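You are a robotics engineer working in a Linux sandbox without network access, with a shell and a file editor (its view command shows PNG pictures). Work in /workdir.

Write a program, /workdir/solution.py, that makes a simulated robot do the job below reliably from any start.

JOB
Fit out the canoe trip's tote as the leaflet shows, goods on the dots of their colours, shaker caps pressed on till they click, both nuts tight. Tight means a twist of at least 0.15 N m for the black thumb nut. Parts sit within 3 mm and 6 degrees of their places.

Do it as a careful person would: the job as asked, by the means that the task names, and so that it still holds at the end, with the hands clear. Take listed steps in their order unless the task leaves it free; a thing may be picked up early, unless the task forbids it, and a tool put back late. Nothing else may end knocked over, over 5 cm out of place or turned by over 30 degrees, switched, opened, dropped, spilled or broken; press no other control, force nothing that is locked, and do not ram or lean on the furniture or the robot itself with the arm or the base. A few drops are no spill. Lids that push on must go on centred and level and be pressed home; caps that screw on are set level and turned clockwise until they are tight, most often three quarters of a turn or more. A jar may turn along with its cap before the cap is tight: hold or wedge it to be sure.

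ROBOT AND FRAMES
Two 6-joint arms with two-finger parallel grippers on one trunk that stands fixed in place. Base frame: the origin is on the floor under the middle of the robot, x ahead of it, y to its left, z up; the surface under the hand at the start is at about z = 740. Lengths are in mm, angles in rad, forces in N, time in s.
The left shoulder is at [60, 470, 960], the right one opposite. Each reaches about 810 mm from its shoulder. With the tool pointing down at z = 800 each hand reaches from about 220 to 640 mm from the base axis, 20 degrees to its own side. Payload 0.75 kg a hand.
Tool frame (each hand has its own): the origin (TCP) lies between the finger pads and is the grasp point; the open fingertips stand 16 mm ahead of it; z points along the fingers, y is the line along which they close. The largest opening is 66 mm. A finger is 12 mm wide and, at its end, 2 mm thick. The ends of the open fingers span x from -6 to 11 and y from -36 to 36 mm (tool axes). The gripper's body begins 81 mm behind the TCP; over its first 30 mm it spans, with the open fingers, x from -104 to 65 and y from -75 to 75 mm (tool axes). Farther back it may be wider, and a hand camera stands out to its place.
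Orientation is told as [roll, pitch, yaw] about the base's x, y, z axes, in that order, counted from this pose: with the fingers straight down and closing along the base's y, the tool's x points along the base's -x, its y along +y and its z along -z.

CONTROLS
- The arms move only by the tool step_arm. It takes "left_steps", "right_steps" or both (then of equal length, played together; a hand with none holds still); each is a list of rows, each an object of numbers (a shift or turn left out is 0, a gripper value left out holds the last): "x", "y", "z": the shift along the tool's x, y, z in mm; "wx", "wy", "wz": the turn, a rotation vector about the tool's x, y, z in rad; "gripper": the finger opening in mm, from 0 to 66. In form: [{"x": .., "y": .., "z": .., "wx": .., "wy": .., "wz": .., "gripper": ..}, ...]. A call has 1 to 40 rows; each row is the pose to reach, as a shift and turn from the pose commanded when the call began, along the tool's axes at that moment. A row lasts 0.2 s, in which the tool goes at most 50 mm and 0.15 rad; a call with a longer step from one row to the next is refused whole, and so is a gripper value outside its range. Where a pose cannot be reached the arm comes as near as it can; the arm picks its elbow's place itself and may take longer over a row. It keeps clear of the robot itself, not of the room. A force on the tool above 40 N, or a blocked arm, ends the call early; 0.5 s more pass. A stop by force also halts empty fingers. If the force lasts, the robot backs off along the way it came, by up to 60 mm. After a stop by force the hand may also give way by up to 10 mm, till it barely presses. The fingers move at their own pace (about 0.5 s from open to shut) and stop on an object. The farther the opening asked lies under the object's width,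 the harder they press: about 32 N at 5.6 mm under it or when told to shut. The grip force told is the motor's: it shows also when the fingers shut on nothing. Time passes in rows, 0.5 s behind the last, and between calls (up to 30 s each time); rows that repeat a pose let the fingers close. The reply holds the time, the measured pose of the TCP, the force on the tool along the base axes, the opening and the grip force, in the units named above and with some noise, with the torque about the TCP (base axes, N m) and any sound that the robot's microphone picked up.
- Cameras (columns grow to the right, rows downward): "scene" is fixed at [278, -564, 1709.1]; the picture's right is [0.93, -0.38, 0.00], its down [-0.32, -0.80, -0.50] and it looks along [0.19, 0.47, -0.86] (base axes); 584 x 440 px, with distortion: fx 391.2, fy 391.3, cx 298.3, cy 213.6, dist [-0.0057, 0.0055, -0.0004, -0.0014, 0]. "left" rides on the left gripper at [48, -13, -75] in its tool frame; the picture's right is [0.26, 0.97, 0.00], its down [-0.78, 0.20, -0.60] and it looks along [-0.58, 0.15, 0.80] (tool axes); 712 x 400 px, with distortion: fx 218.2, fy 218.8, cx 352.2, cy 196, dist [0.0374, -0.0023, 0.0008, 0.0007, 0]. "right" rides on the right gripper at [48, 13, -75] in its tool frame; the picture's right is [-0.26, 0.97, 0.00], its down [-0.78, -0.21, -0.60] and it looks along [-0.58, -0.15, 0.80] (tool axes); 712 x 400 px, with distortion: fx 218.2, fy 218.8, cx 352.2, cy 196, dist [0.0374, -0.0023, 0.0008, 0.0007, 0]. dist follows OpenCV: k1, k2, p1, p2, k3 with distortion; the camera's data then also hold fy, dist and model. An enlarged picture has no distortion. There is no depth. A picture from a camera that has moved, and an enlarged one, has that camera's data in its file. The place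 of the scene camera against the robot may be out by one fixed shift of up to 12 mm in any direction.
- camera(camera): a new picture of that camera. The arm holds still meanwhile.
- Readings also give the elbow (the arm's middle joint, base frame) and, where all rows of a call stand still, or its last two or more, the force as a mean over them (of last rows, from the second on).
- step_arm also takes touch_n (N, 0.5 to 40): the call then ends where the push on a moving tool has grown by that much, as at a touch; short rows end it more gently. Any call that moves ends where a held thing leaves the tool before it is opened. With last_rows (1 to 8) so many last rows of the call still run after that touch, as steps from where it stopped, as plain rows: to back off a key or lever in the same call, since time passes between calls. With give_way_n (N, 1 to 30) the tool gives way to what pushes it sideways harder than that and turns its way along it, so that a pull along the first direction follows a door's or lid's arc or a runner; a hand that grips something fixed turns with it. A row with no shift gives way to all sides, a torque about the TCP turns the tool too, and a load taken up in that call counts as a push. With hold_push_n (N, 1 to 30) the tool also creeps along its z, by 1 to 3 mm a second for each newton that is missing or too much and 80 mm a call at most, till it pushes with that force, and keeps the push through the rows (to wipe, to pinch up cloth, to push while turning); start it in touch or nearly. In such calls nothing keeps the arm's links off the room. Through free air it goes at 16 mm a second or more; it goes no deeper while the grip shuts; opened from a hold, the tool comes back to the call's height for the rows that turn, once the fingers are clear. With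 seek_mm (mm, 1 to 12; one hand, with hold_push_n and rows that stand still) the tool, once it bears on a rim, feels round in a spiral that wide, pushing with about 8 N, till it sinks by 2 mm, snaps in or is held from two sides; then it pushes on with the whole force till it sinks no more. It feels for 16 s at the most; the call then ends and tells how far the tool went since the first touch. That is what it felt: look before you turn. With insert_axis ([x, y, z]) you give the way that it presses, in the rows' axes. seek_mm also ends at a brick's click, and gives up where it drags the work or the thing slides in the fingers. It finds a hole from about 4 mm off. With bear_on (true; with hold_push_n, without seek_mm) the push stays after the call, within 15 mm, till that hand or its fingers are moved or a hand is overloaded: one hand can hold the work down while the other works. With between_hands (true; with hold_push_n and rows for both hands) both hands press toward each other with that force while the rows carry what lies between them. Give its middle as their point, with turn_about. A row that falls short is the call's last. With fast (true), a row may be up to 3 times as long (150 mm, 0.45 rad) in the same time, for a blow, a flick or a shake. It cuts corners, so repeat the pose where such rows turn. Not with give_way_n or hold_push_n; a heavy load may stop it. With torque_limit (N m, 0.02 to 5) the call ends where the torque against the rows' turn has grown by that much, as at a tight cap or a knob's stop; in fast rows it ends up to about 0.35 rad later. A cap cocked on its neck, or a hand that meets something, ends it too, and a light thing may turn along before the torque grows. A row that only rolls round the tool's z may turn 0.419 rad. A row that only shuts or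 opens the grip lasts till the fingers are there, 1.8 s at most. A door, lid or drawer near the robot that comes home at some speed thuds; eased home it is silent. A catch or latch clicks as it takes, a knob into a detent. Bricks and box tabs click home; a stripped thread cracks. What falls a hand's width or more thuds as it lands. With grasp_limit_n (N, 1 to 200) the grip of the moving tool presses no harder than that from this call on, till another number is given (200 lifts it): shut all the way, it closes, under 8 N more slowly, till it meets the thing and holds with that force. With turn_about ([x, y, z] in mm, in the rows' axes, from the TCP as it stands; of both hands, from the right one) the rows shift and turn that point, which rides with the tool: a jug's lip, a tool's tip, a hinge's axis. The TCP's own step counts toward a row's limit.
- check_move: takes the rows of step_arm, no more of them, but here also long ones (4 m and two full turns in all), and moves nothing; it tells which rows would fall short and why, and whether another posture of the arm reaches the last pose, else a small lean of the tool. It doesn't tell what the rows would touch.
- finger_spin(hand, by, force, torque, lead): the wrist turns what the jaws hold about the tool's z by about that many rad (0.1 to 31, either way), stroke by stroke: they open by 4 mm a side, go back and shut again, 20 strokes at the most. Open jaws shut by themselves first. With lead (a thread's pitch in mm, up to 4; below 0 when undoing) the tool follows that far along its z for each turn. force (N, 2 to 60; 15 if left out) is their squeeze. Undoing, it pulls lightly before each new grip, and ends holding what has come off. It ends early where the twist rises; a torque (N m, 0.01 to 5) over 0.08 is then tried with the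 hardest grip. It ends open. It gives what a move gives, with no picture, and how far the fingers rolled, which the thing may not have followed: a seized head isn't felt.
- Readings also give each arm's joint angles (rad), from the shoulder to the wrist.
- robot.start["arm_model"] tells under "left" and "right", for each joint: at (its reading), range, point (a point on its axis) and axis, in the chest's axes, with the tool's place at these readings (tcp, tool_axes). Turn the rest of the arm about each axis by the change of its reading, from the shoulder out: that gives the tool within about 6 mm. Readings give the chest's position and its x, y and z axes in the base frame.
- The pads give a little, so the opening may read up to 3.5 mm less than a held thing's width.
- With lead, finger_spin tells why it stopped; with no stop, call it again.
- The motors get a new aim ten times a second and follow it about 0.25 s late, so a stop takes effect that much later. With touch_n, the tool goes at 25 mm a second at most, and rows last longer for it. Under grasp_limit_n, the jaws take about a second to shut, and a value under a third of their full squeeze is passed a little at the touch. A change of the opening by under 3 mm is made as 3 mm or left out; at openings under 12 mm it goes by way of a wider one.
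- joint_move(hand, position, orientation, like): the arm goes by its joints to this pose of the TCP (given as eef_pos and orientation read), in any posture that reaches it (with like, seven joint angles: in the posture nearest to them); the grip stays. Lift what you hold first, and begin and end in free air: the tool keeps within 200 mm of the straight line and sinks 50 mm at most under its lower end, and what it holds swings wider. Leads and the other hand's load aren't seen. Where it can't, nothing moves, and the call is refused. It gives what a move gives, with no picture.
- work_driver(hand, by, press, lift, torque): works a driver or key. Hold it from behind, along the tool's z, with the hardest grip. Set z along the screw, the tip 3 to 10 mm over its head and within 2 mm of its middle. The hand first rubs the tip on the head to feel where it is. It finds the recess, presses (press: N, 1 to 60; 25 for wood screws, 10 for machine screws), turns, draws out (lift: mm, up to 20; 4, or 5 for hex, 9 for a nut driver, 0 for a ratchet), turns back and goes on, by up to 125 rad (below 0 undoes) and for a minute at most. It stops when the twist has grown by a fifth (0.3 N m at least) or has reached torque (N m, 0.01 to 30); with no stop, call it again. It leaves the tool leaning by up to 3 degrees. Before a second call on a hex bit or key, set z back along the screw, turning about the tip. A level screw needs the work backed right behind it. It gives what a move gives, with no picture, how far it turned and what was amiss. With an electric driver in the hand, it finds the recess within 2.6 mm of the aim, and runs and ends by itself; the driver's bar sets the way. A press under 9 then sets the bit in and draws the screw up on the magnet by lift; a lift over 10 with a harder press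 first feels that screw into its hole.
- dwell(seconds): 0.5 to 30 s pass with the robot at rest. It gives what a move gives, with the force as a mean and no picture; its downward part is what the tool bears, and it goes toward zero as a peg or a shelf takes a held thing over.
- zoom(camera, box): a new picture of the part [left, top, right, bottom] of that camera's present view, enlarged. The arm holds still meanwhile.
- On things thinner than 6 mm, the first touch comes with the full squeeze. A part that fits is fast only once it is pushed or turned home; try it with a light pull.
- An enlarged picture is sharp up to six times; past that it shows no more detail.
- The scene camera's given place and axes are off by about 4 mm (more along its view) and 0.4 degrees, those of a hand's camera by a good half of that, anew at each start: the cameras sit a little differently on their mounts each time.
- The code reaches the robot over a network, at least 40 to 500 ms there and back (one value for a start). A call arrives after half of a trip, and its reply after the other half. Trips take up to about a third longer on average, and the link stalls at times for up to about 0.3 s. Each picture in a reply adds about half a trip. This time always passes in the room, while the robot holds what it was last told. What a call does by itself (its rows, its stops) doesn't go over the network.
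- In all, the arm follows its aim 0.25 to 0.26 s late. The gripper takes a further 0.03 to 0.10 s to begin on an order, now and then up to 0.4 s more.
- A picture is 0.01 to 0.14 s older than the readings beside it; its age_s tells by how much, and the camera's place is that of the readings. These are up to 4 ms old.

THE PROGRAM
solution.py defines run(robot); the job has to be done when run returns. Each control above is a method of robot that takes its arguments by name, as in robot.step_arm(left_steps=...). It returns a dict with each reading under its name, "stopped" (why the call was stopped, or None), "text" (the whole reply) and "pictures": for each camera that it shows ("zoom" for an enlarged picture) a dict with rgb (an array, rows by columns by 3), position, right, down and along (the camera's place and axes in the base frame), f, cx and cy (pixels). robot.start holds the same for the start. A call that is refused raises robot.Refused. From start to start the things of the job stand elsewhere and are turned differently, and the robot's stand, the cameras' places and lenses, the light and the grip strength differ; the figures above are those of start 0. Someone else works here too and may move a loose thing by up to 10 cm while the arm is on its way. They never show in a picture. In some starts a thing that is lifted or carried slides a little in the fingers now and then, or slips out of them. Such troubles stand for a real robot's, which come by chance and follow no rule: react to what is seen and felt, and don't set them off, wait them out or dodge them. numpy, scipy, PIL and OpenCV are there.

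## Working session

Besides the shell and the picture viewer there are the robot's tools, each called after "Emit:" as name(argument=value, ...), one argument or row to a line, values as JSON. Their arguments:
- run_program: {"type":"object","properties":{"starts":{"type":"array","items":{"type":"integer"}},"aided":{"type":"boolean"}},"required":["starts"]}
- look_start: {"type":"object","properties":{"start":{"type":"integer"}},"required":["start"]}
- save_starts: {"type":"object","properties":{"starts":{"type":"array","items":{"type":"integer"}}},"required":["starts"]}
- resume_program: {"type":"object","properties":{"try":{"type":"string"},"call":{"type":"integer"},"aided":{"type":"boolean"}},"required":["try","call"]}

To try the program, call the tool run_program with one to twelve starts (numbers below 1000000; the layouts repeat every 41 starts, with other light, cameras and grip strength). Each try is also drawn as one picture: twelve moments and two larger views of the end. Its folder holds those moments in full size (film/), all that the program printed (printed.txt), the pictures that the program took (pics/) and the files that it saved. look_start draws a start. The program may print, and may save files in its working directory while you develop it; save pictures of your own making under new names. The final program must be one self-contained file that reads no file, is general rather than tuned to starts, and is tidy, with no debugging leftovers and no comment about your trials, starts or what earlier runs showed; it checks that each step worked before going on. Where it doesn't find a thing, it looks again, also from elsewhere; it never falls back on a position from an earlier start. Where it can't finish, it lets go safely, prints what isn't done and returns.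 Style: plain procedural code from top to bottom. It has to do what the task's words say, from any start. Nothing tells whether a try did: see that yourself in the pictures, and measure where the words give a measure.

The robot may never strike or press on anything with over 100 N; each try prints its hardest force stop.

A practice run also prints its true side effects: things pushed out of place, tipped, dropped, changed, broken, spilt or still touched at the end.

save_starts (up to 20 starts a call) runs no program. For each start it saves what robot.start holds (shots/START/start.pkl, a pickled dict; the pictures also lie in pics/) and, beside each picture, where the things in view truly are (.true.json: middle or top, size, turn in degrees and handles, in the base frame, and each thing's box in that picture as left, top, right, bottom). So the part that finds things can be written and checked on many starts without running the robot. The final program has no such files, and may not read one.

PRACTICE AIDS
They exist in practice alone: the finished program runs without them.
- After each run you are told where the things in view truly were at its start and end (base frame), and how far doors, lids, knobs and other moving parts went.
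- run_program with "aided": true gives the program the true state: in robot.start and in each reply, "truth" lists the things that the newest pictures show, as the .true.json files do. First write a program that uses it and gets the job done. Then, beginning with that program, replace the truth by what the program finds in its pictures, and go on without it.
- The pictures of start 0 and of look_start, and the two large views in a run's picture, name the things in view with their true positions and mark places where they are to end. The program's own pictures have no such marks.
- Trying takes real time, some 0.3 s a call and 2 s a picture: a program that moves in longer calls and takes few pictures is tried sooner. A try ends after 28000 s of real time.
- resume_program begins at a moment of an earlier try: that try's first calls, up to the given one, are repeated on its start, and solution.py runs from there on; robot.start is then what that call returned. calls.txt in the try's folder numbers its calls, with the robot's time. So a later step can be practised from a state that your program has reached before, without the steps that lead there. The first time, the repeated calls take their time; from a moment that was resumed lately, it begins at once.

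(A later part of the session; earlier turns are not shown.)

```bash
cd /workdir; ls; ls dev dev/src runs; wc -l dev/src/*.py
```

```text
__pycache__
dev
pics
runs
shots
solution.py
start0
dev:
build.sh
geo.py
kin.py
lib0.py
mont.py
mv0.py
mv1.py
pnp.py
src
t1.py
t2.py
t3.py
t4.py
t5.py
u1.py

dev/src:
01_base.py
02_motion.py
03_shapes.py
04_vision.py
05_calib.py

runs:
001_start0
003_start0
004_start0
005_start0
005_start8
006_start0
006_start3
007_start11
008_start3
009_start2
010_start1
010_start6
  188 dev/src/01_base.py
  137 dev/src/02_motion.py
  128 dev/src/03_shapes.py
  214 dev/src/04_vision.py
  177 dev/src/05_calib.py
  844 total
```

```bash
cd /workdir/dev; cat src/01_base.py src/02_motion.py
```

```text
"""Fit out the canoe trip's tote: dividers, goods, shaker caps, carrying bar and thumb nuts.

Poses are 4 x 4 matrices in the base frame, lengths are in mm and angles in rad. A thing is a dict with
its kind, its name and its pose; its frame lies at the middle of its foot, with z up.
"""
import math
import pickle, time, traceback  #DBG

import cv2
import numpy as np
from scipy.optimize import least_squares, linear_sum_assignment
from scipy.spatial import ConvexHull
from scipy.spatial.transform import Rotation

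TABLE = 740.0
HANDS = ("left", "right")
SIDE = {"left": 1.0, "right": -1.0}
OTHER = {"left": "right", "right": "left"}
UP = np.array([0.0, 0.0, 1.0])

STATE = {}
ARMS = {}
THINGS = []
LOG = []  #DBG
def dbg(*a):  #DBG
    with open('dbg.txt', 'a') as f: print(f"[{STATE.get('calls', 0)} {STATE.get('time', 0):.0f}s]", *[np.round(v, 2).tolist() if isinstance(v, (np.ndarray, float, np.floating)) else v for v in a], file=f)  #DBG
def six(T): return np.r_[T[:3, 3], np.degrees(turn_of(T))]  #DBG


class Trouble(Exception):
    """A step did not come out as it should."""


# ---------------------------------------------------------------- poses

def rot_x(a):
    c, s = math.cos(a), math.sin(a)
    return np.array([[1.0, 0, 0], [0, c, -s], [0, s, c]])


def rot_y(a):
    c, s = math.cos(a), math.sin(a)
    return np.array([[c, 0, s], [0, 1.0, 0], [-s, 0, c]])


def rot_z(a):
    c, s = math.cos(a), math.sin(a)
    return np.array([[c, -s, 0], [s, c, 0], [0, 0, 1.0]])


def rot_about(w):
    angle = math.sqrt(w[0] ** 2 + w[1] ** 2 + w[2] ** 2)
    if angle < 1e-9:
        return np.eye(3)
    k = np.array([[0, -w[2], w[1]], [w[2], 0, -w[0]], [-w[1], w[0], 0]]) / angle
    return np.eye(3) + math.sin(angle) * k + (1 - math.cos(angle)) * k @ k


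def pose(place=(0, 0, 0), axes=None):
    T = np.eye(4)
    T[:3, 3] = place
    if axes is not None:
        T[:3, :3] = axes
    return T


def flat(x, y, yaw=0.0, z=TABLE):
    return pose((x, y, z), rot_z(yaw))


def inverse(T):
    return pose(-T[:3, :3].T @ T[:3, 3], T[:3, :3].T)


def apply(T, points):
    return np.asarray(points, float) @ T[:3, :3].T + T[:3, 3]


def shifted(T, by):
    return pose(T[:3, 3] + by, T[:3, :3])


def turn_of(T):
    return Rotation.from_matrix(T[:3, :3]).as_rotvec()


def twist_of(T):
    return np.concatenate([T[:3, 3], turn_of(T)])


def twisted(x):
    return pose(x[:3], rot_about(x[3:6]))


def yaw_of(T):
    return math.atan2(T[1, 0], T[0, 0])


def tilt_of(T):
    return math.acos(min(1.0, max(-1.0, T[2, 2])))


def wrapped(a):
    return (a + math.pi) % (2 * math.pi) - math.pi


def heading(a):
    return np.array([math.cos(a), math.sin(a), 0.0])


def between(A, B, t):
    return pose(A[:3, 3] + t * (B[:3, 3] - A[:3, 3]), A[:3, :3] @ rot_about(t * turn_of(inverse(A) @ B)))


def pointing_down(yaw, lean=0.0):
    """Tool axes with the camera looking toward yaw, and the fingers leaning that way by lean."""
    return rot_z(yaw) @ rot_y(math.pi - lean)


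# ---------------------------------------------------------------- kinematics

UPPER_ARM = np.array([60.0, 0.0, 300.0])
FOREARM = 300.0
WRIST_TO_TCP = 200.0
SHOULDER = {hand: np.array([60.0, 470.0 * SIDE[hand], 960.0]) for hand in HANDS}
JOINT_LOW = np.array([-2.9, -1.7, 0.5, -2.2, 0.2, -2.92])
JOINT_HIGH = np.array([2.9, 1.15, 2.75, 2.2, 2.12, 2.92])
MOUNT = {hand: pose((47.72, -12.63 * SIDE[hand], -75.0),
                    rot_z(-math.pi / 2 - 0.2587 * SIDE[hand]) @ rot_x(0.6395) @ rot_z(math.pi)) for hand in HANDS}


def links(hand, q):
    """The elbow, the wrist and the tool pose at these six joint angles."""
    way = -SIDE[hand]
    axes = rot_z(way * q[0]) @ rot_y(q[1])
    elbow = SHOULDER[hand] + axes @ UPPER_ARM
    axes = axes @ rot_y(q[2])
    wrist = elbow + FOREARM * axes[:, 2]
    axes = axes @ rot_z(way * q[3]) @ rot_y(q[4]) @ rot_z(way * q[5])
    return elbow, wrist, pose(wrist + WRIST_TO_TCP * axes[:, 2], axes)


def forward(hand, q):
    return links(hand, q)[2]


def backward(hand, T):
    """The joint angles, elbow up, for a tool pose; beyond its reach the arm is taken as stretched."""
    way = -SIDE[hand]
    x, y, z = T[:3, 3] - WRIST_TO_TCP * T[:3, 2] - SHOULDER[hand]
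    upper, crook = math.hypot(UPPER_ARM[0], UPPER_ARM[2]), math.atan2(UPPER_ARM[0], UPPER_ARM[2])
    bend = math.acos(min(1.0, max(-1.0, (x * x + y * y + z * z - upper ** 2 - FOREARM ** 2) / (2 * upper * FOREARM))))
    swing = math.atan2(y, x)
    lift = (math.atan2(math.hypot(x, y), z) - crook
            - math.atan2(FOREARM * math.sin(bend), upper + FOREARM * math.cos(bend)))
    W = (rot_z(swing) @ rot_y(lift + bend + crook)).T @ T[:3, :3]
    return np.array([way * swing, lift, bend + crook, way * math.atan2(W[1, 2], W[0, 2]),
                     math.acos(min(1.0, max(-1.0, W[2, 2]))), way * math.atan2(W[2, 1], -W[2, 0])])


def joint_errors(q, trim):
    """How far the links truly stand from the motors' readings: offsets, sag under their weight and gearing."""
    fore = q[1] + q[2]
    on_wrist = 0.7 * (math.sin(fore) * math.cos(q[4]) + math.cos(fore) * math.sin(q[4]) * math.cos(q[3]))
    on_elbow = 3.7 * math.sin(fore) + on_wrist
    on_shoulder = 6.4 * math.sin(q[1] + 0.2) + on_elbow
    on_roll = -0.7 * math.sin(fore) * math.sin(q[4]) * math.sin(q[3])
    load = np.array([0.0, on_shoulder - 7, on_elbow - 3.5, on_roll, on_wrist, 0.0])
    return trim[0:6] + trim[12:18] * load + trim[18:24] * (q - (0.7, 0.4, 1.2, 0.0, 1.3, 0.0))


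def true_tool(hand, q, trim=None):
    return forward(hand, q + joint_errors(q, ARMS[hand]["trim"] if trim is None else trim))


def true_mount(hand, trim=None):
    return MOUNT[hand] @ twisted((ARMS[hand]["trim"] if trim is None else trim)[6:12])


def joints_for(hand, T, spare=0.0):
    """The motor angles that truly put the tool at T, or None where that is out of reach."""
    real = backward(hand, T)
    if real[2] < JOINT_LOW[2] - 0.1:
        return None
    q = real - joint_errors(real - ARMS[hand]["trim"][:6], ARMS[hand]["trim"])
    return q if (q > JOINT_LOW + spare).all() and (q < JOINT_HIGH - spare).all() else None


# ---------------------------------------------------------------- motion

PLAY = np.array([4.5, 12.0, 8.0, 3.0, 4.0, 4.0]) * 1e-3
OPEN = 66.0


def note(reply):
    """Take in the readings of a reply."""
    STATE["text"] = reply["text"]
    STATE['calls'] = STATE.get('calls', -1) + 1; STATE['time'] = reply.get('time_s', STATE.get('time', 0))  #DBG
    if 'truth' in reply: STATE['truth'] = reply['truth']  #DBG
    for hand in HANDS:
        if hand + "_eef_pos" in reply:
            arm = ARMS[hand]
            axes = Rotation.from_euler("xyz", reply[hand + "_orientation"]).as_matrix() @ pointing_down(0.0)
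            arm["read"] = pose(reply[hand + "_eef_pos"], axes)
            arm["q"] = backward(hand, pose(arm["read"][:3, 3] + arm["bias"][:3], rot_about(arm["bias"][3:]) @ axes))
            arm["width"] = reply[hand + "_width"]
            arm["force"] = np.array(reply[hand + "_contact_force"])
            arm["torque"] = np.array(reply[hand + "_wrist_torque"])
    return reply


def wake(robot):
    STATE.clear()
    STATE["robot"] = robot
    THINGS.clear()
    for hand in HANDS:
        ARMS[hand] = {"trim": np.zeros(24), "bias": np.zeros(6), "slack": np.zeros(6), "held": None, "looks": 0}
    note(robot.start)
    for arm in ARMS.values():
        arm["aim"] = arm["q"].copy()


def tool(hand):
    return true_tool(hand, ARMS[hand]["q"])


def restart(hand):
    """After a stop, or a move that the robot made by itself, the command lies where the arm is."""
    ARMS[hand].update(aim=ARMS[hand]["q"].copy(), slack=np.zeros(6))


def play_rows(hand, path, pressing=False, grip=None, **options):
    """Send one row for each set of joint angles, leading each joint by the play that its friction takes up."""
    arm = ARMS[hand]
    while len(path):
        start = inverse(forward(hand, arm["aim"] + arm["slack"]))
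        aim, slack, rows = arm["aim"], arm["slack"], []
        for q in path[:40]:
            lead = np.clip(slack + 4 * (q - aim), -PLAY, PLAY)
            step = twist_of(start @ forward(hand, q + lead))
            if rows and np.linalg.norm(step[3:]) > 2.6:
                break
            aim, slack = q, lead
            rows.append(dict(zip(("x", "y", "z", "wx", "wy", "wz"), map(float, step))))
            if grip is not None:
                rows[-1]["gripper"] = float(grip)
        path = path[len(rows):]
        reply = note(STATE["robot"].step_arm(**{hand + "_steps": rows}, **options))
        arm.update(aim=aim if pressing else arm["q"].copy(), slack=slack)
        extra = [l for l in reply['text'].split('\n') if not l.startswith(('time_s', 'left_', 'right_', 'chest')) and 'joints allow' not in l]  #DBG
        if extra: dbg('  !!', hand, extra)  #DBG
        if reply["stopped"] or "out of reach" in reply["text"]:
            restart(hand)
            return False
    return True


def paced(hand, path, pace):
    """Fill in a path of joint angles so that no row is longer than pace, with a gentle start and end."""
    path = np.array([ARMS[hand]["aim"]] + list(path))
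    fine = np.concatenate([np.linspace(a, b, 2 + int(np.abs(b - a).max() / 0.05))[1:] for a, b in zip(path, path[1:])])
    fine = np.vstack([path[:1], fine])
    poses = [forward(hand, q) for q in fine]
    steps = [max(np.linalg.norm(b[:3, 3] - a[:3, 3]) / pace, np.linalg.norm(b[:3, :3] - a[:3, :3]) / 1.414 / (pace / 330),
                 1e-6) for a, b in zip(poses, poses[1:])]
    along = np.concatenate([[0], np.cumsum(steps)])
    count = int(along[-1] + (2.0 if along[-1] > 1 else 1.0))
    weights = np.minimum(1.0, np.minimum(np.arange(count), np.arange(count)[::-1]) * 0.5 + 0.5)
    marks = np.cumsum(weights) / weights.sum() * along[-1]
    return [np.array([np.interp(mark, along, joint) for joint in fine.T]) for mark in marks]


def sweep(hand, path, pace=30.0, **options):
    return play_rows(hand, paced(hand, path, pace), **options)


def line_to(hand, A, B, spacing=10.0):
    """Joint angles along the straight line from A to B, or None where it leaves the arm's reach."""
    count = 1 + int(max(np.linalg.norm(B[:3, 3] - A[:3, 3]), 150 * np.linalg.norm(turn_of(inverse(A) @ B))) / spacing)
    path = [joints_for(hand, between(A, B, (i + 1) / count), -0.07) for i in range(count)]
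    if any(q is None for q in path) or any(np.abs(a - b).max() > 1 for a, b in zip(path, path[1:])):
        return None
    return path


def aimed(hand):
    return true_tool(hand, ARMS[hand]["aim"])


def glide(hand, T, pace=15.0, **options):
    """Move the tool along a straight line to T."""
    path = line_to(hand, aimed(hand), T, min(pace, 10.0))
    if path is None:
        raise Trouble(f"the {hand} hand can't reach along its line")
    return sweep(hand, path, pace, **options)


def set_fingers(hand, width, **options):
    """Open or shut the fingers while the arm keeps its command."""
    note(STATE["robot"].step_arm(**{hand + "_steps": [{"gripper": float(width)}] * 3}, **options))


def settle(hand, T, marks=((0, 0, 0),), within=0.6, way=-UP, run_in=12.0, tries=6):
    """Bring the tool to T so that the marks (tool frame) are right across the way, running in along the way.

    Friction leaves a joint off by an amount that repeats when it comes from the same side, so every try
    backs off and comes in again, with the miss of the last one taken out.
    """
    arm = ARMS[hand]
    goal, before = joints_for(hand, T, -0.07), joints_for(hand, shifted(T, -run_in * way), -0.15)
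    if goal is None or before is None:
        raise Trouble(f"the {hand} hand can't reach its place")
    travel = np.where(np.abs(goal - before) < 0.008, np.copysign(0.008, goal - before), goal - before)
    for attempt in range(tries):
        rows = paced(hand, [goal - travel], 15.0) + [goal - travel * t for t in (1.0, 0.6, 0.25, 0.0)]
        if not play_rows(hand, rows):
            raise Trouble(f"the {hand} hand met something")
        miss = apply(tool(hand), marks) - apply(T, marks)
        along = miss @ way
        across = np.linalg.norm(miss - np.outer(along, way), axis=1).max()
        if across < within * (1 + 0.15 * attempt) and np.abs(along).max() < 1.0 + within:
            break
    dbg('    settle', hand, attempt + 1, across, along)  #DBG
```

```bash
cd /workdir/dev; cat src/03_shapes.py src/04_vision.py
```

```text
# ---------------------------------------------------------------- shapes
# A shape holds convex solids (as planes), points on its sharp edges with their directions, and barrels:
# upright round parts (x, y, low z, low radius, high z, high radius) whose outline depends on the view.

PLANES = 20
FLOOR = 9.0
WALL = 52.0
POST = 151.0
STUD = 176.0
STUD_X = 146.5
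PITCH = 66.0
DOT_RADIUS = 16.75
GOODS = {
    "oil flask": ("flask", -1.5, 0.5, (0.09, 0.08, -0.56)),
    "syrup flask": ("flask", -0.5, 0.5, (0.01, -0.41, -0.69)),
    "soap flask": ("flask", 0.5, 0.5, (-0.90, -0.32, 0.37)),
    "match tin": ("tin", 1.5, 0.5, (-0.28, -0.10, 0.23)),
    "salt shaker": ("shaker", -1.5, -0.5, (0.32, 0.49, 0.74)),
    "pepper shaker": ("shaker", -0.5, -0.5, (-0.87, -0.71, -0.40)),
    "cinnamon shaker": ("shaker", 0.5, -0.5, (-0.23, -0.51, -0.54)),
    "chili shaker": ("shaker", 1.5, -0.5, (-0.01, -0.83, -0.67)),
}
DOTS = np.array([(column * PITCH, row * PITCH, FLOOR) for _, column, row, _ in GOODS.values()])
DOT_TINTS = np.array([tint for *_, tint in GOODS.values()])


def hull(corners):
    corners = np.asarray(corners, float)
    planes = ConvexHull(corners).equations
    planes = planes[np.unique(np.round(planes * (200, 200, 200, 5)), axis=0, return_index=True)[1]]
    assert len(planes) <= PLANES, len(planes)  #DBG
    middle = (corners.min(0) + corners.max(0)) / 2
    return np.resize(planes, (PLANES, 4)), middle, np.linalg.norm(corners - middle, axis=1).max()


def block(xs, ys, zs):
    return hull([(x, y, z) for x in xs for y in ys for z in zs])


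def drum(x, y, z0, r0, z1, r1):
    turns = np.arange(16) * math.pi / 8
    return hull([(x + r * math.cos(a), y + r * math.sin(a), z) for z, r in ((z0, r0), (z1, r1)) for a in turns])


def edge(*corners):
    rows = []
    for a, b in zip(np.array(corners, float), np.array(corners[1:], float)):
        length = np.linalg.norm(b - a)
        count = max(1, round(length))
        rows += [np.concatenate([a + (b - a) * (i + 0.5) / count, (b - a) / length]) for i in range(count)]
    return np.array(rows)


def ring(x, y, z, radius):
    a = np.linspace(0, 2 * math.pi, max(12, round(2 * math.pi * radius)), endpoint=False)
    return np.column_stack([x + radius * np.cos(a), y + radius * np.sin(a), 0 * a + z, -np.sin(a), np.cos(a), 0 * a])


def shape(solids, edges=(), barrels=()):
    planes, middles, radii = map(np.array, zip(*solids))
    return {"planes": planes, "middles": middles, "radii": radii, "barrels": list(barrels),
            "edges": np.vstack(list(edges) + [np.zeros((0, 6))])}


def tote_shape():
    solids = [block((-139.5, 139.5), (-73.5, 73.5), (0, FLOOR))]
    edges = [ring(x, y, z + 0.2, DOT_RADIUS) for x, y, z in DOTS] + [edge((-129.5, -68.5, WALL), (129.5, -68.5, WALL))]
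    barrels = []
    for s in (-1, 1):
        solids += [block((-139.5, 139.5), (63.5 * s, 73.5 * s), (0, WALL)), block((129.5 * s, 139.5 * s), (-73.5, 73.5), (0, WALL)),
                   hull([(s * STUD_X + u * a, v * b, z) for u in (-1, 1) for v in (-1, 1) for a, b in ((7, 11.8), (5.8, 13))
                         for z in (4, POST)]), drum(s * STUD_X, 0, POST, 3, STUD, 3)]
        barrels += [(s * STUD_X, 0, POST + 2, 3, STUD - 2, 3)]
        barrels += [(s * STUD_X + u * 5, v * 11, WALL + 10, 2, POST - 4, 2) for u in (-1, 1) for v in (-1, 1)]
        edges += [edge((-139, 73.5 * s, WALL), (139, 73.5 * s, WALL))]
        for x in (-PITCH, 0, PITCH):
            for u in (-1, 1):
                edges += [edge((x + 4.3 * u, 63.5 * s, WALL), (x + 4.3 * u, 68.5 * s, WALL)),
                          edge((x + 2.9 * u, 63.5 * s, FLOOR + 10), (x + 2.9 * u, 63.5 * s, WALL - 4))]
        for a, b in ((-129.5, -70.3), (-61.7, -4.3), (4.3, 61.7), (70.3, 129.5)):
            edges += [edge((a, 63.5 * s, WALL), (b, 63.5 * s, WALL))]
        for v in (-1, 1):
            edges += [edge((129.5 * s, 63.5 * v, WALL), (129.5 * s, 4.3 * v, WALL), (134.5 * s, 4.3 * v, WALL)),
                      edge((139.5 * s, 73 * v, WALL), (139.5 * s, 15 * v, WALL)),
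                      edge((129.5 * s, 2.9 * v, FLOOR + 10), (129.5 * s, 2.9 * v, WALL - 4))]
    return shape(solids, edges, barrels)


def finger_shape(s):
    return shape([hull([(x, s * y, z) for x, y, z in ((7, 0, 16), (-6, 0, 16), (7, 3, 16), (-6, 3, 16), (18, 0, -50), (-18, 0, -50),
                                                   (18, 40, -50), (-18, 40, -50))])])


SHAPES = {"tote": tote_shape(), "finger+": finger_shape(1), "finger-": finger_shape(-1)}


def fingers(T, width):
    return [{"kind": "finger+", "pose": T @ pose((0, width / 2, 0))}, {"kind": "finger-", "pose": T @ pose((0, -width / 2, 0))}]


def solids_of(things, grow=0.0):
    """The planes, middles and radii of all solids of these things, in the base frame."""
    planes, middles, radii = [np.zeros((0, PLANES, 4))], [np.zeros((0, 3))], [np.zeros(0)]
    for thing in things:
        form = SHAPES[thing["kind"]]
        planes.append(form["planes"] @ inverse(thing["pose"]) - (0, 0, 0, grow))
        middles.append(apply(thing["pose"], form["middles"]))
        radii.append(form["radii"] + 2 * abs(grow))
    return np.concatenate(planes), np.concatenate(middles), np.concatenate(radii)


def hidden(points, eye, solids):
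    """Which of the points have one of the solids between them and the eye."""
    planes, middles, radii = solids
    rays = points - eye
    length = np.linalg.norm(rays, axis=1, keepdims=True)
    along = np.clip((rays / length) @ (middles - eye).T, 0, length)
    point, solid = np.nonzero(((middles - eye) ** 2).sum(1) - along * (2 * (rays / length) @ (middles - eye).T - along) < radii ** 2)
    near = np.einsum("nkj,nj->nk", planes[solid, :, :3], points[point]) + planes[solid, :, 3]
    far = (planes[..., :3] @ eye + planes[..., 3])[solid]
    cut = near / np.where(near == far, 1e-9, near - far)
    enter = np.where(near > 0, np.where(far > 0, 2.0, cut), 0.0).max(1, initial=0)
    leave = np.where((near <= 0) & (far > 0), cut, 1.0).min(1, initial=1)
    result = np.zeros(len(points), bool)
    result[point[enter < leave]] = True
    return result


# ---------------------------------------------------------------- pictures and edge fits

WIDE = {"f": 218.2, "cx": 352.2, "cy": 196.0, "size": (712, 400)}
LEVEL = np.array([1.0, 1.0, 0.0, 0.0, 0.0, 1.0])
SPREAD = np.random.default_rng(0).random(20000)


def project(view, points):
    seen = apply(inverse(view["pose"]), points)
    depth = np.maximum(seen[..., 2:], 1e-3)
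    return view["f"] * seen[..., :2] / depth + (view["cx"], view["cy"])


def in_frame(view, pixels, margin=3):
    return ((pixels >= margin) & (pixels <= np.array(view["size"]) - 1 - margin)).all(-1)


def wide_view(hand, T):
    return dict(WIDE, pose=T @ true_mount(hand))


def snap(hand, points=None, margin=8):
    """An enlarged picture from a hand's camera, of its whole view or of the part that holds the points."""
    arm = ARMS[hand]
    box = np.array([0, 0, *WIDE["size"]], float)
    if points is not None:
        view = wide_view(hand, tool(hand))
        pixels = np.clip(project(view, points), 0, WIDE["size"])
        middle, half = (pixels.max(0) + pixels.min(0)) / 2, (pixels.max(0) - pixels.min(0)) / 2 + margin
        half = min(356.0, max(half[0], half[1] * 1.78, 60.0)) * np.array([1, 1 / 1.78])
        middle = np.clip(middle, half, WIDE["size"] - half)
        box = np.concatenate([middle - half, middle + half])
    picture = note(STATE["robot"].zoom(camera=hand, box=[round(v) for v in box]))["pictures"]["zoom"]
    axes = Rotation.from_matrix(np.array([picture["right"], picture["down"], picture["along"]]).T).as_matrix()
    read = pose(picture["position"], axes) @ inverse(MOUNT[hand])
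    arm["looks"] += 1
    bias = np.concatenate([read[:3, 3] - arm["read"][:3, 3], turn_of(read @ inverse(arm["read"]))])
    arm["bias"] += (bias - arm["bias"]) / min(arm["looks"], 8)
    q = backward(hand, read)
    rgb = np.asarray(picture["rgb"], np.uint8)
    view = {"hand": hand, "q": q, "tool": true_tool(hand, q), "width": arm["width"], "rgb": rgb, "size": rgb.shape[1::-1],
            "f": picture["f"], "cx": picture["cx"], "cy": picture["cy"]}
    view["pose"] = view["tool"] @ true_mount(hand)
    view["hands"] = fingers(view["tool"], arm["width"]) + fingers(tool(OTHER[hand]), ARMS[OTHER[hand]]["width"])
    view['call'] = STATE['calls']; LOG.append(('view', {k: (cv2.imencode('.jpg', v, [1, 97])[1] if k == 'rgb' else v) for k, v in view.items()}, [dict(t) for t in THINGS], STATE.get('truth'), {h: ARMS[h]['trim'].copy() for h in HANDS}))  #DBG
    return view


def toned(view):
    """The picture with its dark parts lifted and its grain smoothed."""
    if "toned" not in view:
        view["toned"] = cv2.GaussianBlur(np.sqrt(view["rgb"].astype(np.float32) * 255), (0, 0), 0.8)
    return view["toned"]


def sampled(image, pixels, outside=None):
    border = {"borderMode": cv2.BORDER_REPLICATE} if outside is None else {"borderValue": (outside,) * 3}
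    return cv2.remap(image, pixels.astype(np.float32), None, cv2.INTER_LINEAR, **border)


def outline(view, thing, others):
    """The visible edge points of a thing: their places, their pixels and the edges' normals in the picture."""
    form, eye = SHAPES[thing["kind"]], view["pose"][:3, 3]
    rows = [form["edges"]]
    near = apply(inverse(thing["pose"]), eye)
    for x, y, z0, r0, z1, r1 in form["barrels"]:
        reach = math.hypot(near[0] - x, near[1] - y)
        radius = r0 + (r1 - r0) * (near[2] - z0) / (z1 - z0)
        if abs(radius) < reach:
            for s in (-1, 1):
                out = heading(math.atan2(near[1] - y, near[0] - x) + s * math.acos(radius / reach))
                rows.append(edge((x, y, z0) + r0 * out, (x, y, z1) + r1 * out))
    rows = np.vstack(rows)
    points = apply(thing["pose"], rows[:, :3])
    pixels = project(view, points)
    along = project(view, points + rows[:, 3:] @ thing["pose"][:3, :3].T) - pixels
    length = np.linalg.norm(along, axis=1)
    keep = np.flatnonzero(in_frame(view, pixels) & (length > 4 * SPREAD[:len(rows)]))
    keep = keep[~hidden(points[keep], eye, solids_of([thing], -0.4))]
    keep = keep[~hidden(points[keep], eye, solids_of([t for t in others if t is not thing], -0.3))]
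    keep = keep[~hidden(points[keep], eye, solids_of(view["hands"], 0.8))]
    along = along[keep] / length[keep, None]
    return points[keep], pixels[keep], np.column_stack([along[:, 1], -along[:, 0]])


def edge_profiles(view, pixels, normals, reach):
    """The colour contrast across each edge point, in half-pixel steps from -reach to reach."""
    steps = np.arange(-2 * reach - 2, 2 * reach + 3) / 2
    across = pixels[:, None] + steps[:, None] * normals[:, None]
    along = np.column_stack([-normals[:, 1], normals[:, 0]])[:, None]
    colours = sum(sampled(toned(view), across + k * along) for k in (-1.5, 0.0, 1.5)) / 3
    contrast = np.linalg.norm(colours[:, 4:] - colours[:, :-4], axis=2)
    return np.where(in_frame(view, across[:, 2:-2], 1), contrast, 0)


def edge_rates(view, points, normals):
    """How far each edge moves across itself in the picture for a shift of its point, in pixels per mm."""
    seen = apply(inverse(view["pose"]), points)
    rates = np.column_stack([normals, -(normals * seen[:, :2]).sum(1) / seen[:, 2]]) * view["f"] / seen[:, 2:]
    return rates @ view["pose"][:3, :3].T


def loose(item, shift, turn=0.0, about=None):
    """A thing or view whose pose a fit may change, by about that many mm and degrees along the axes of about."""
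    sigma = np.concatenate([np.broadcast_to(shift, 3), np.radians(np.broadcast_to(turn, 3))])
    return {"item": item, "first": item["pose"], "about": item["pose"] if about is None else about,
            "sigma": np.maximum(sigma, (1e-3, 1e-3, 1e-3, 1e-6, 1e-6, 1e-6))}


def gather(views, things, free, reach):
    """Edge profiles of the things in the views, with how each answers to the free poses (in sigmas)."""
    profiles, slopes, owners = [], [], []
    others = THINGS + [t for t in things if not any(t is known for known in THINGS)]
    for view in views:
        for index, thing in enumerate(things):
            points, pixels, normals = outline(view, thing, others)
            if not len(points):
                continue
            rates = edge_rates(view, points, normals)
            slope = np.zeros((len(points), 6 * len(free)))
            for k, entry in enumerate(free):
                way = 1 if entry["item"] is thing or entry["item"] is thing.get("on") else -1 if entry["item"] is view else 0
                if way:
                    local = rates @ entry["about"][:3, :3]
                    arms = apply(inverse(entry["about"]), points)
                    slope[:, 6 * k:6 * k + 6] = way * np.hstack([local, np.cross(arms, local)]) * entry["sigma"]
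            profiles.append(edge_profiles(view, pixels, normals, reach))
            slopes.append(slope)
            owners.append(np.full(len(points), index))
    if not profiles:
        return np.zeros((0, 4 * reach + 1)), np.zeros((0, 6 * len(free))), np.zeros(0, int)
    return np.vstack(profiles), np.vstack(slopes), np.concatenate(owners)


def edge_peaks(profiles):
    """Where each profile has its peaks, as a strength from 0 to 1, and the peaks' places to a part of a step."""
    left, middle, right = profiles[:, :-2], profiles[:, 1:-1], profiles[:, 2:]
    peak = (middle > left) & (middle >= right) & (middle > 3.0)
    fine = np.where(peak, 0.5 * (left - right) / np.minimum(left - 2 * middle + right, -1e-6), 0)
    places = (np.arange(middle.shape[1]) - middle.shape[1] // 2 + fine) / 2
    return np.where(peak, middle ** 2 / (middle ** 2 + 10.0 ** 2), 0), places


def best_guess(strength, slopes, state, rng):
    """Search all free poses at once for the shift that puts most edges on peaks."""
    pick = rng.permutation(len(slopes))[:500]
    strength, slopes = strength[pick].astype(np.float32), slopes[pick]
    worth = max(10.0, len(pick) / 6)
    rows, middle = np.arange(len(pick)), strength.shape[1] // 2
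    guesses, spread = np.zeros((1, len(state))), 1.0
    for blur, count, keep in ((6.0, 3000, 30), (4.0, 1500, 15), (2.5, 900, 6), (2.0, 500, 1)):
        table = cv2.sepFilter2D(strength, -1, np.exp(-0.5 * (np.arange(-18, 19) / blur) ** 2), np.ones(1), borderType=cv2.BORDER_CONSTANT)
        table = np.minimum(table, 1.0)
        table[:, [0, -1]] = table.mean()
        scale = np.minimum(spread, blur / (1e-6 + np.sqrt((slopes ** 2).mean(0)))) if spread < 1 else 1.0
        trials = np.vstack([guesses, guesses[rng.integers(len(guesses), size=count)] + scale * rng.normal(size=(count, len(state)))])
        places = np.clip(np.rint(2 * trials @ slopes.T).astype(int) + middle, 0, 2 * middle)
        score = table[rows, places].mean(1) * worth - 0.5 * ((trials + state) ** 2).sum(1) / 2
        guesses, spread = trials[np.argsort(-score)[:keep]], spread * 0.4
    return guesses[0]


def fit(views, things, free, reach=12, search=True):
    """Change the free poses so that the things' edges lie on those in the pictures.

    Returns for each thing the share of its visible edge points that found an edge and their number, and leaves
    in each free entry how sure its pose now is (spread, in mm and rad) and what the pictures told of it (weight).
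    """
    rng = np.random.default_rng(1)
    state = np.zeros(6 * len(free))
    riders = [(t, inverse(t["on"]["pose"]) @ t["pose"]) for t in THINGS if any(t.get("on") is e["item"] for e in free)]
    for width in ([reach] if search else []) + [4, 2, 1]:
        first = search and width == reach
        profiles, slopes, owners = gather(views, things, free, reach if first else 2 * width + 1)
        if len(profiles) < 6:
            for entry in free:
                entry.update(spread=entry["sigma"], weight=np.zeros((6, 6)))
            return [(0.0, 0)] * len(things)
        strength, places = edge_peaks(profiles)
        change = best_guess(strength, slopes, state, rng) if first else np.zeros(len(state))
        for _ in range(4):
            off = places - (slopes @ change)[:, None]
            merit = strength / (1 + (off / (2.0 if first else max(0.7, 0.6 * width))) ** 2) ** 2
            best = np.arange(len(merit)), merit.argmax(1)
            weights = merit[best]
            told = slopes.T @ (slopes * weights[:, None])
            change = np.linalg.solve(told + np.eye(len(state)), slopes.T @ (weights * places[best]) - state)
        state += change
        for k, entry in enumerate(free):
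            move = entry["about"] @ twisted(state[6 * k:6 * k + 6] * entry["sigma"]) @ inverse(entry["about"])
            entry["item"]["pose"] = move @ entry["first"]
        for rider, seat in riders:
            rider["pose"] = rider["on"]["pose"] @ seat
    spread = np.sqrt(np.diag(np.linalg.inv(told + np.eye(len(state)))))
    for k, entry in enumerate(free):
        part = slice(6 * k, 6 * k + 6)
        entry.update(spread=spread[part] * entry["sigma"], weight=told[part, part] / np.outer(entry["sigma"], entry["sigma"]))
    found = np.where(np.abs(off[best]) < 1.3, strength[best], 0)
    return [(found[owners == i].mean() if (owners == i).any() else 0.0, int((owners == i).sum())) for i in range(len(things))]


def plan_view(view, z, corner, size, cell):
    """The picture laid onto the level plane at height z, and where in it that plane is in sight of the camera."""
    x, y = np.meshgrid(corner[0] + cell * np.arange(size[0]), corner[1] + cell * np.arange(size[1]))
    pixels = project(view, np.dstack([x, y, 0 * x + z]))
    if "clear" not in view:
        u, v = np.meshgrid(np.arange(0, view["size"][0] + 4, 4.0), np.arange(0, view["size"][1] + 4, 4.0))
        rays = np.column_stack([(u.ravel() - view["cx"]) / view["f"], (v.ravel() - view["cy"]) / view["f"], np.ones(u.size)])
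        covered = hidden(apply(view["pose"], 130 * rays), view["pose"][:3, 3], solids_of(view["hands"], 1.0))
        view["clear"] = (~covered).reshape(u.shape).astype(np.float32)
    seen = (sampled(view["clear"], pixels / 4, 0) > 0.99) & in_frame(view, pixels, 1)
    return sampled(toned(view), pixels), seen
```

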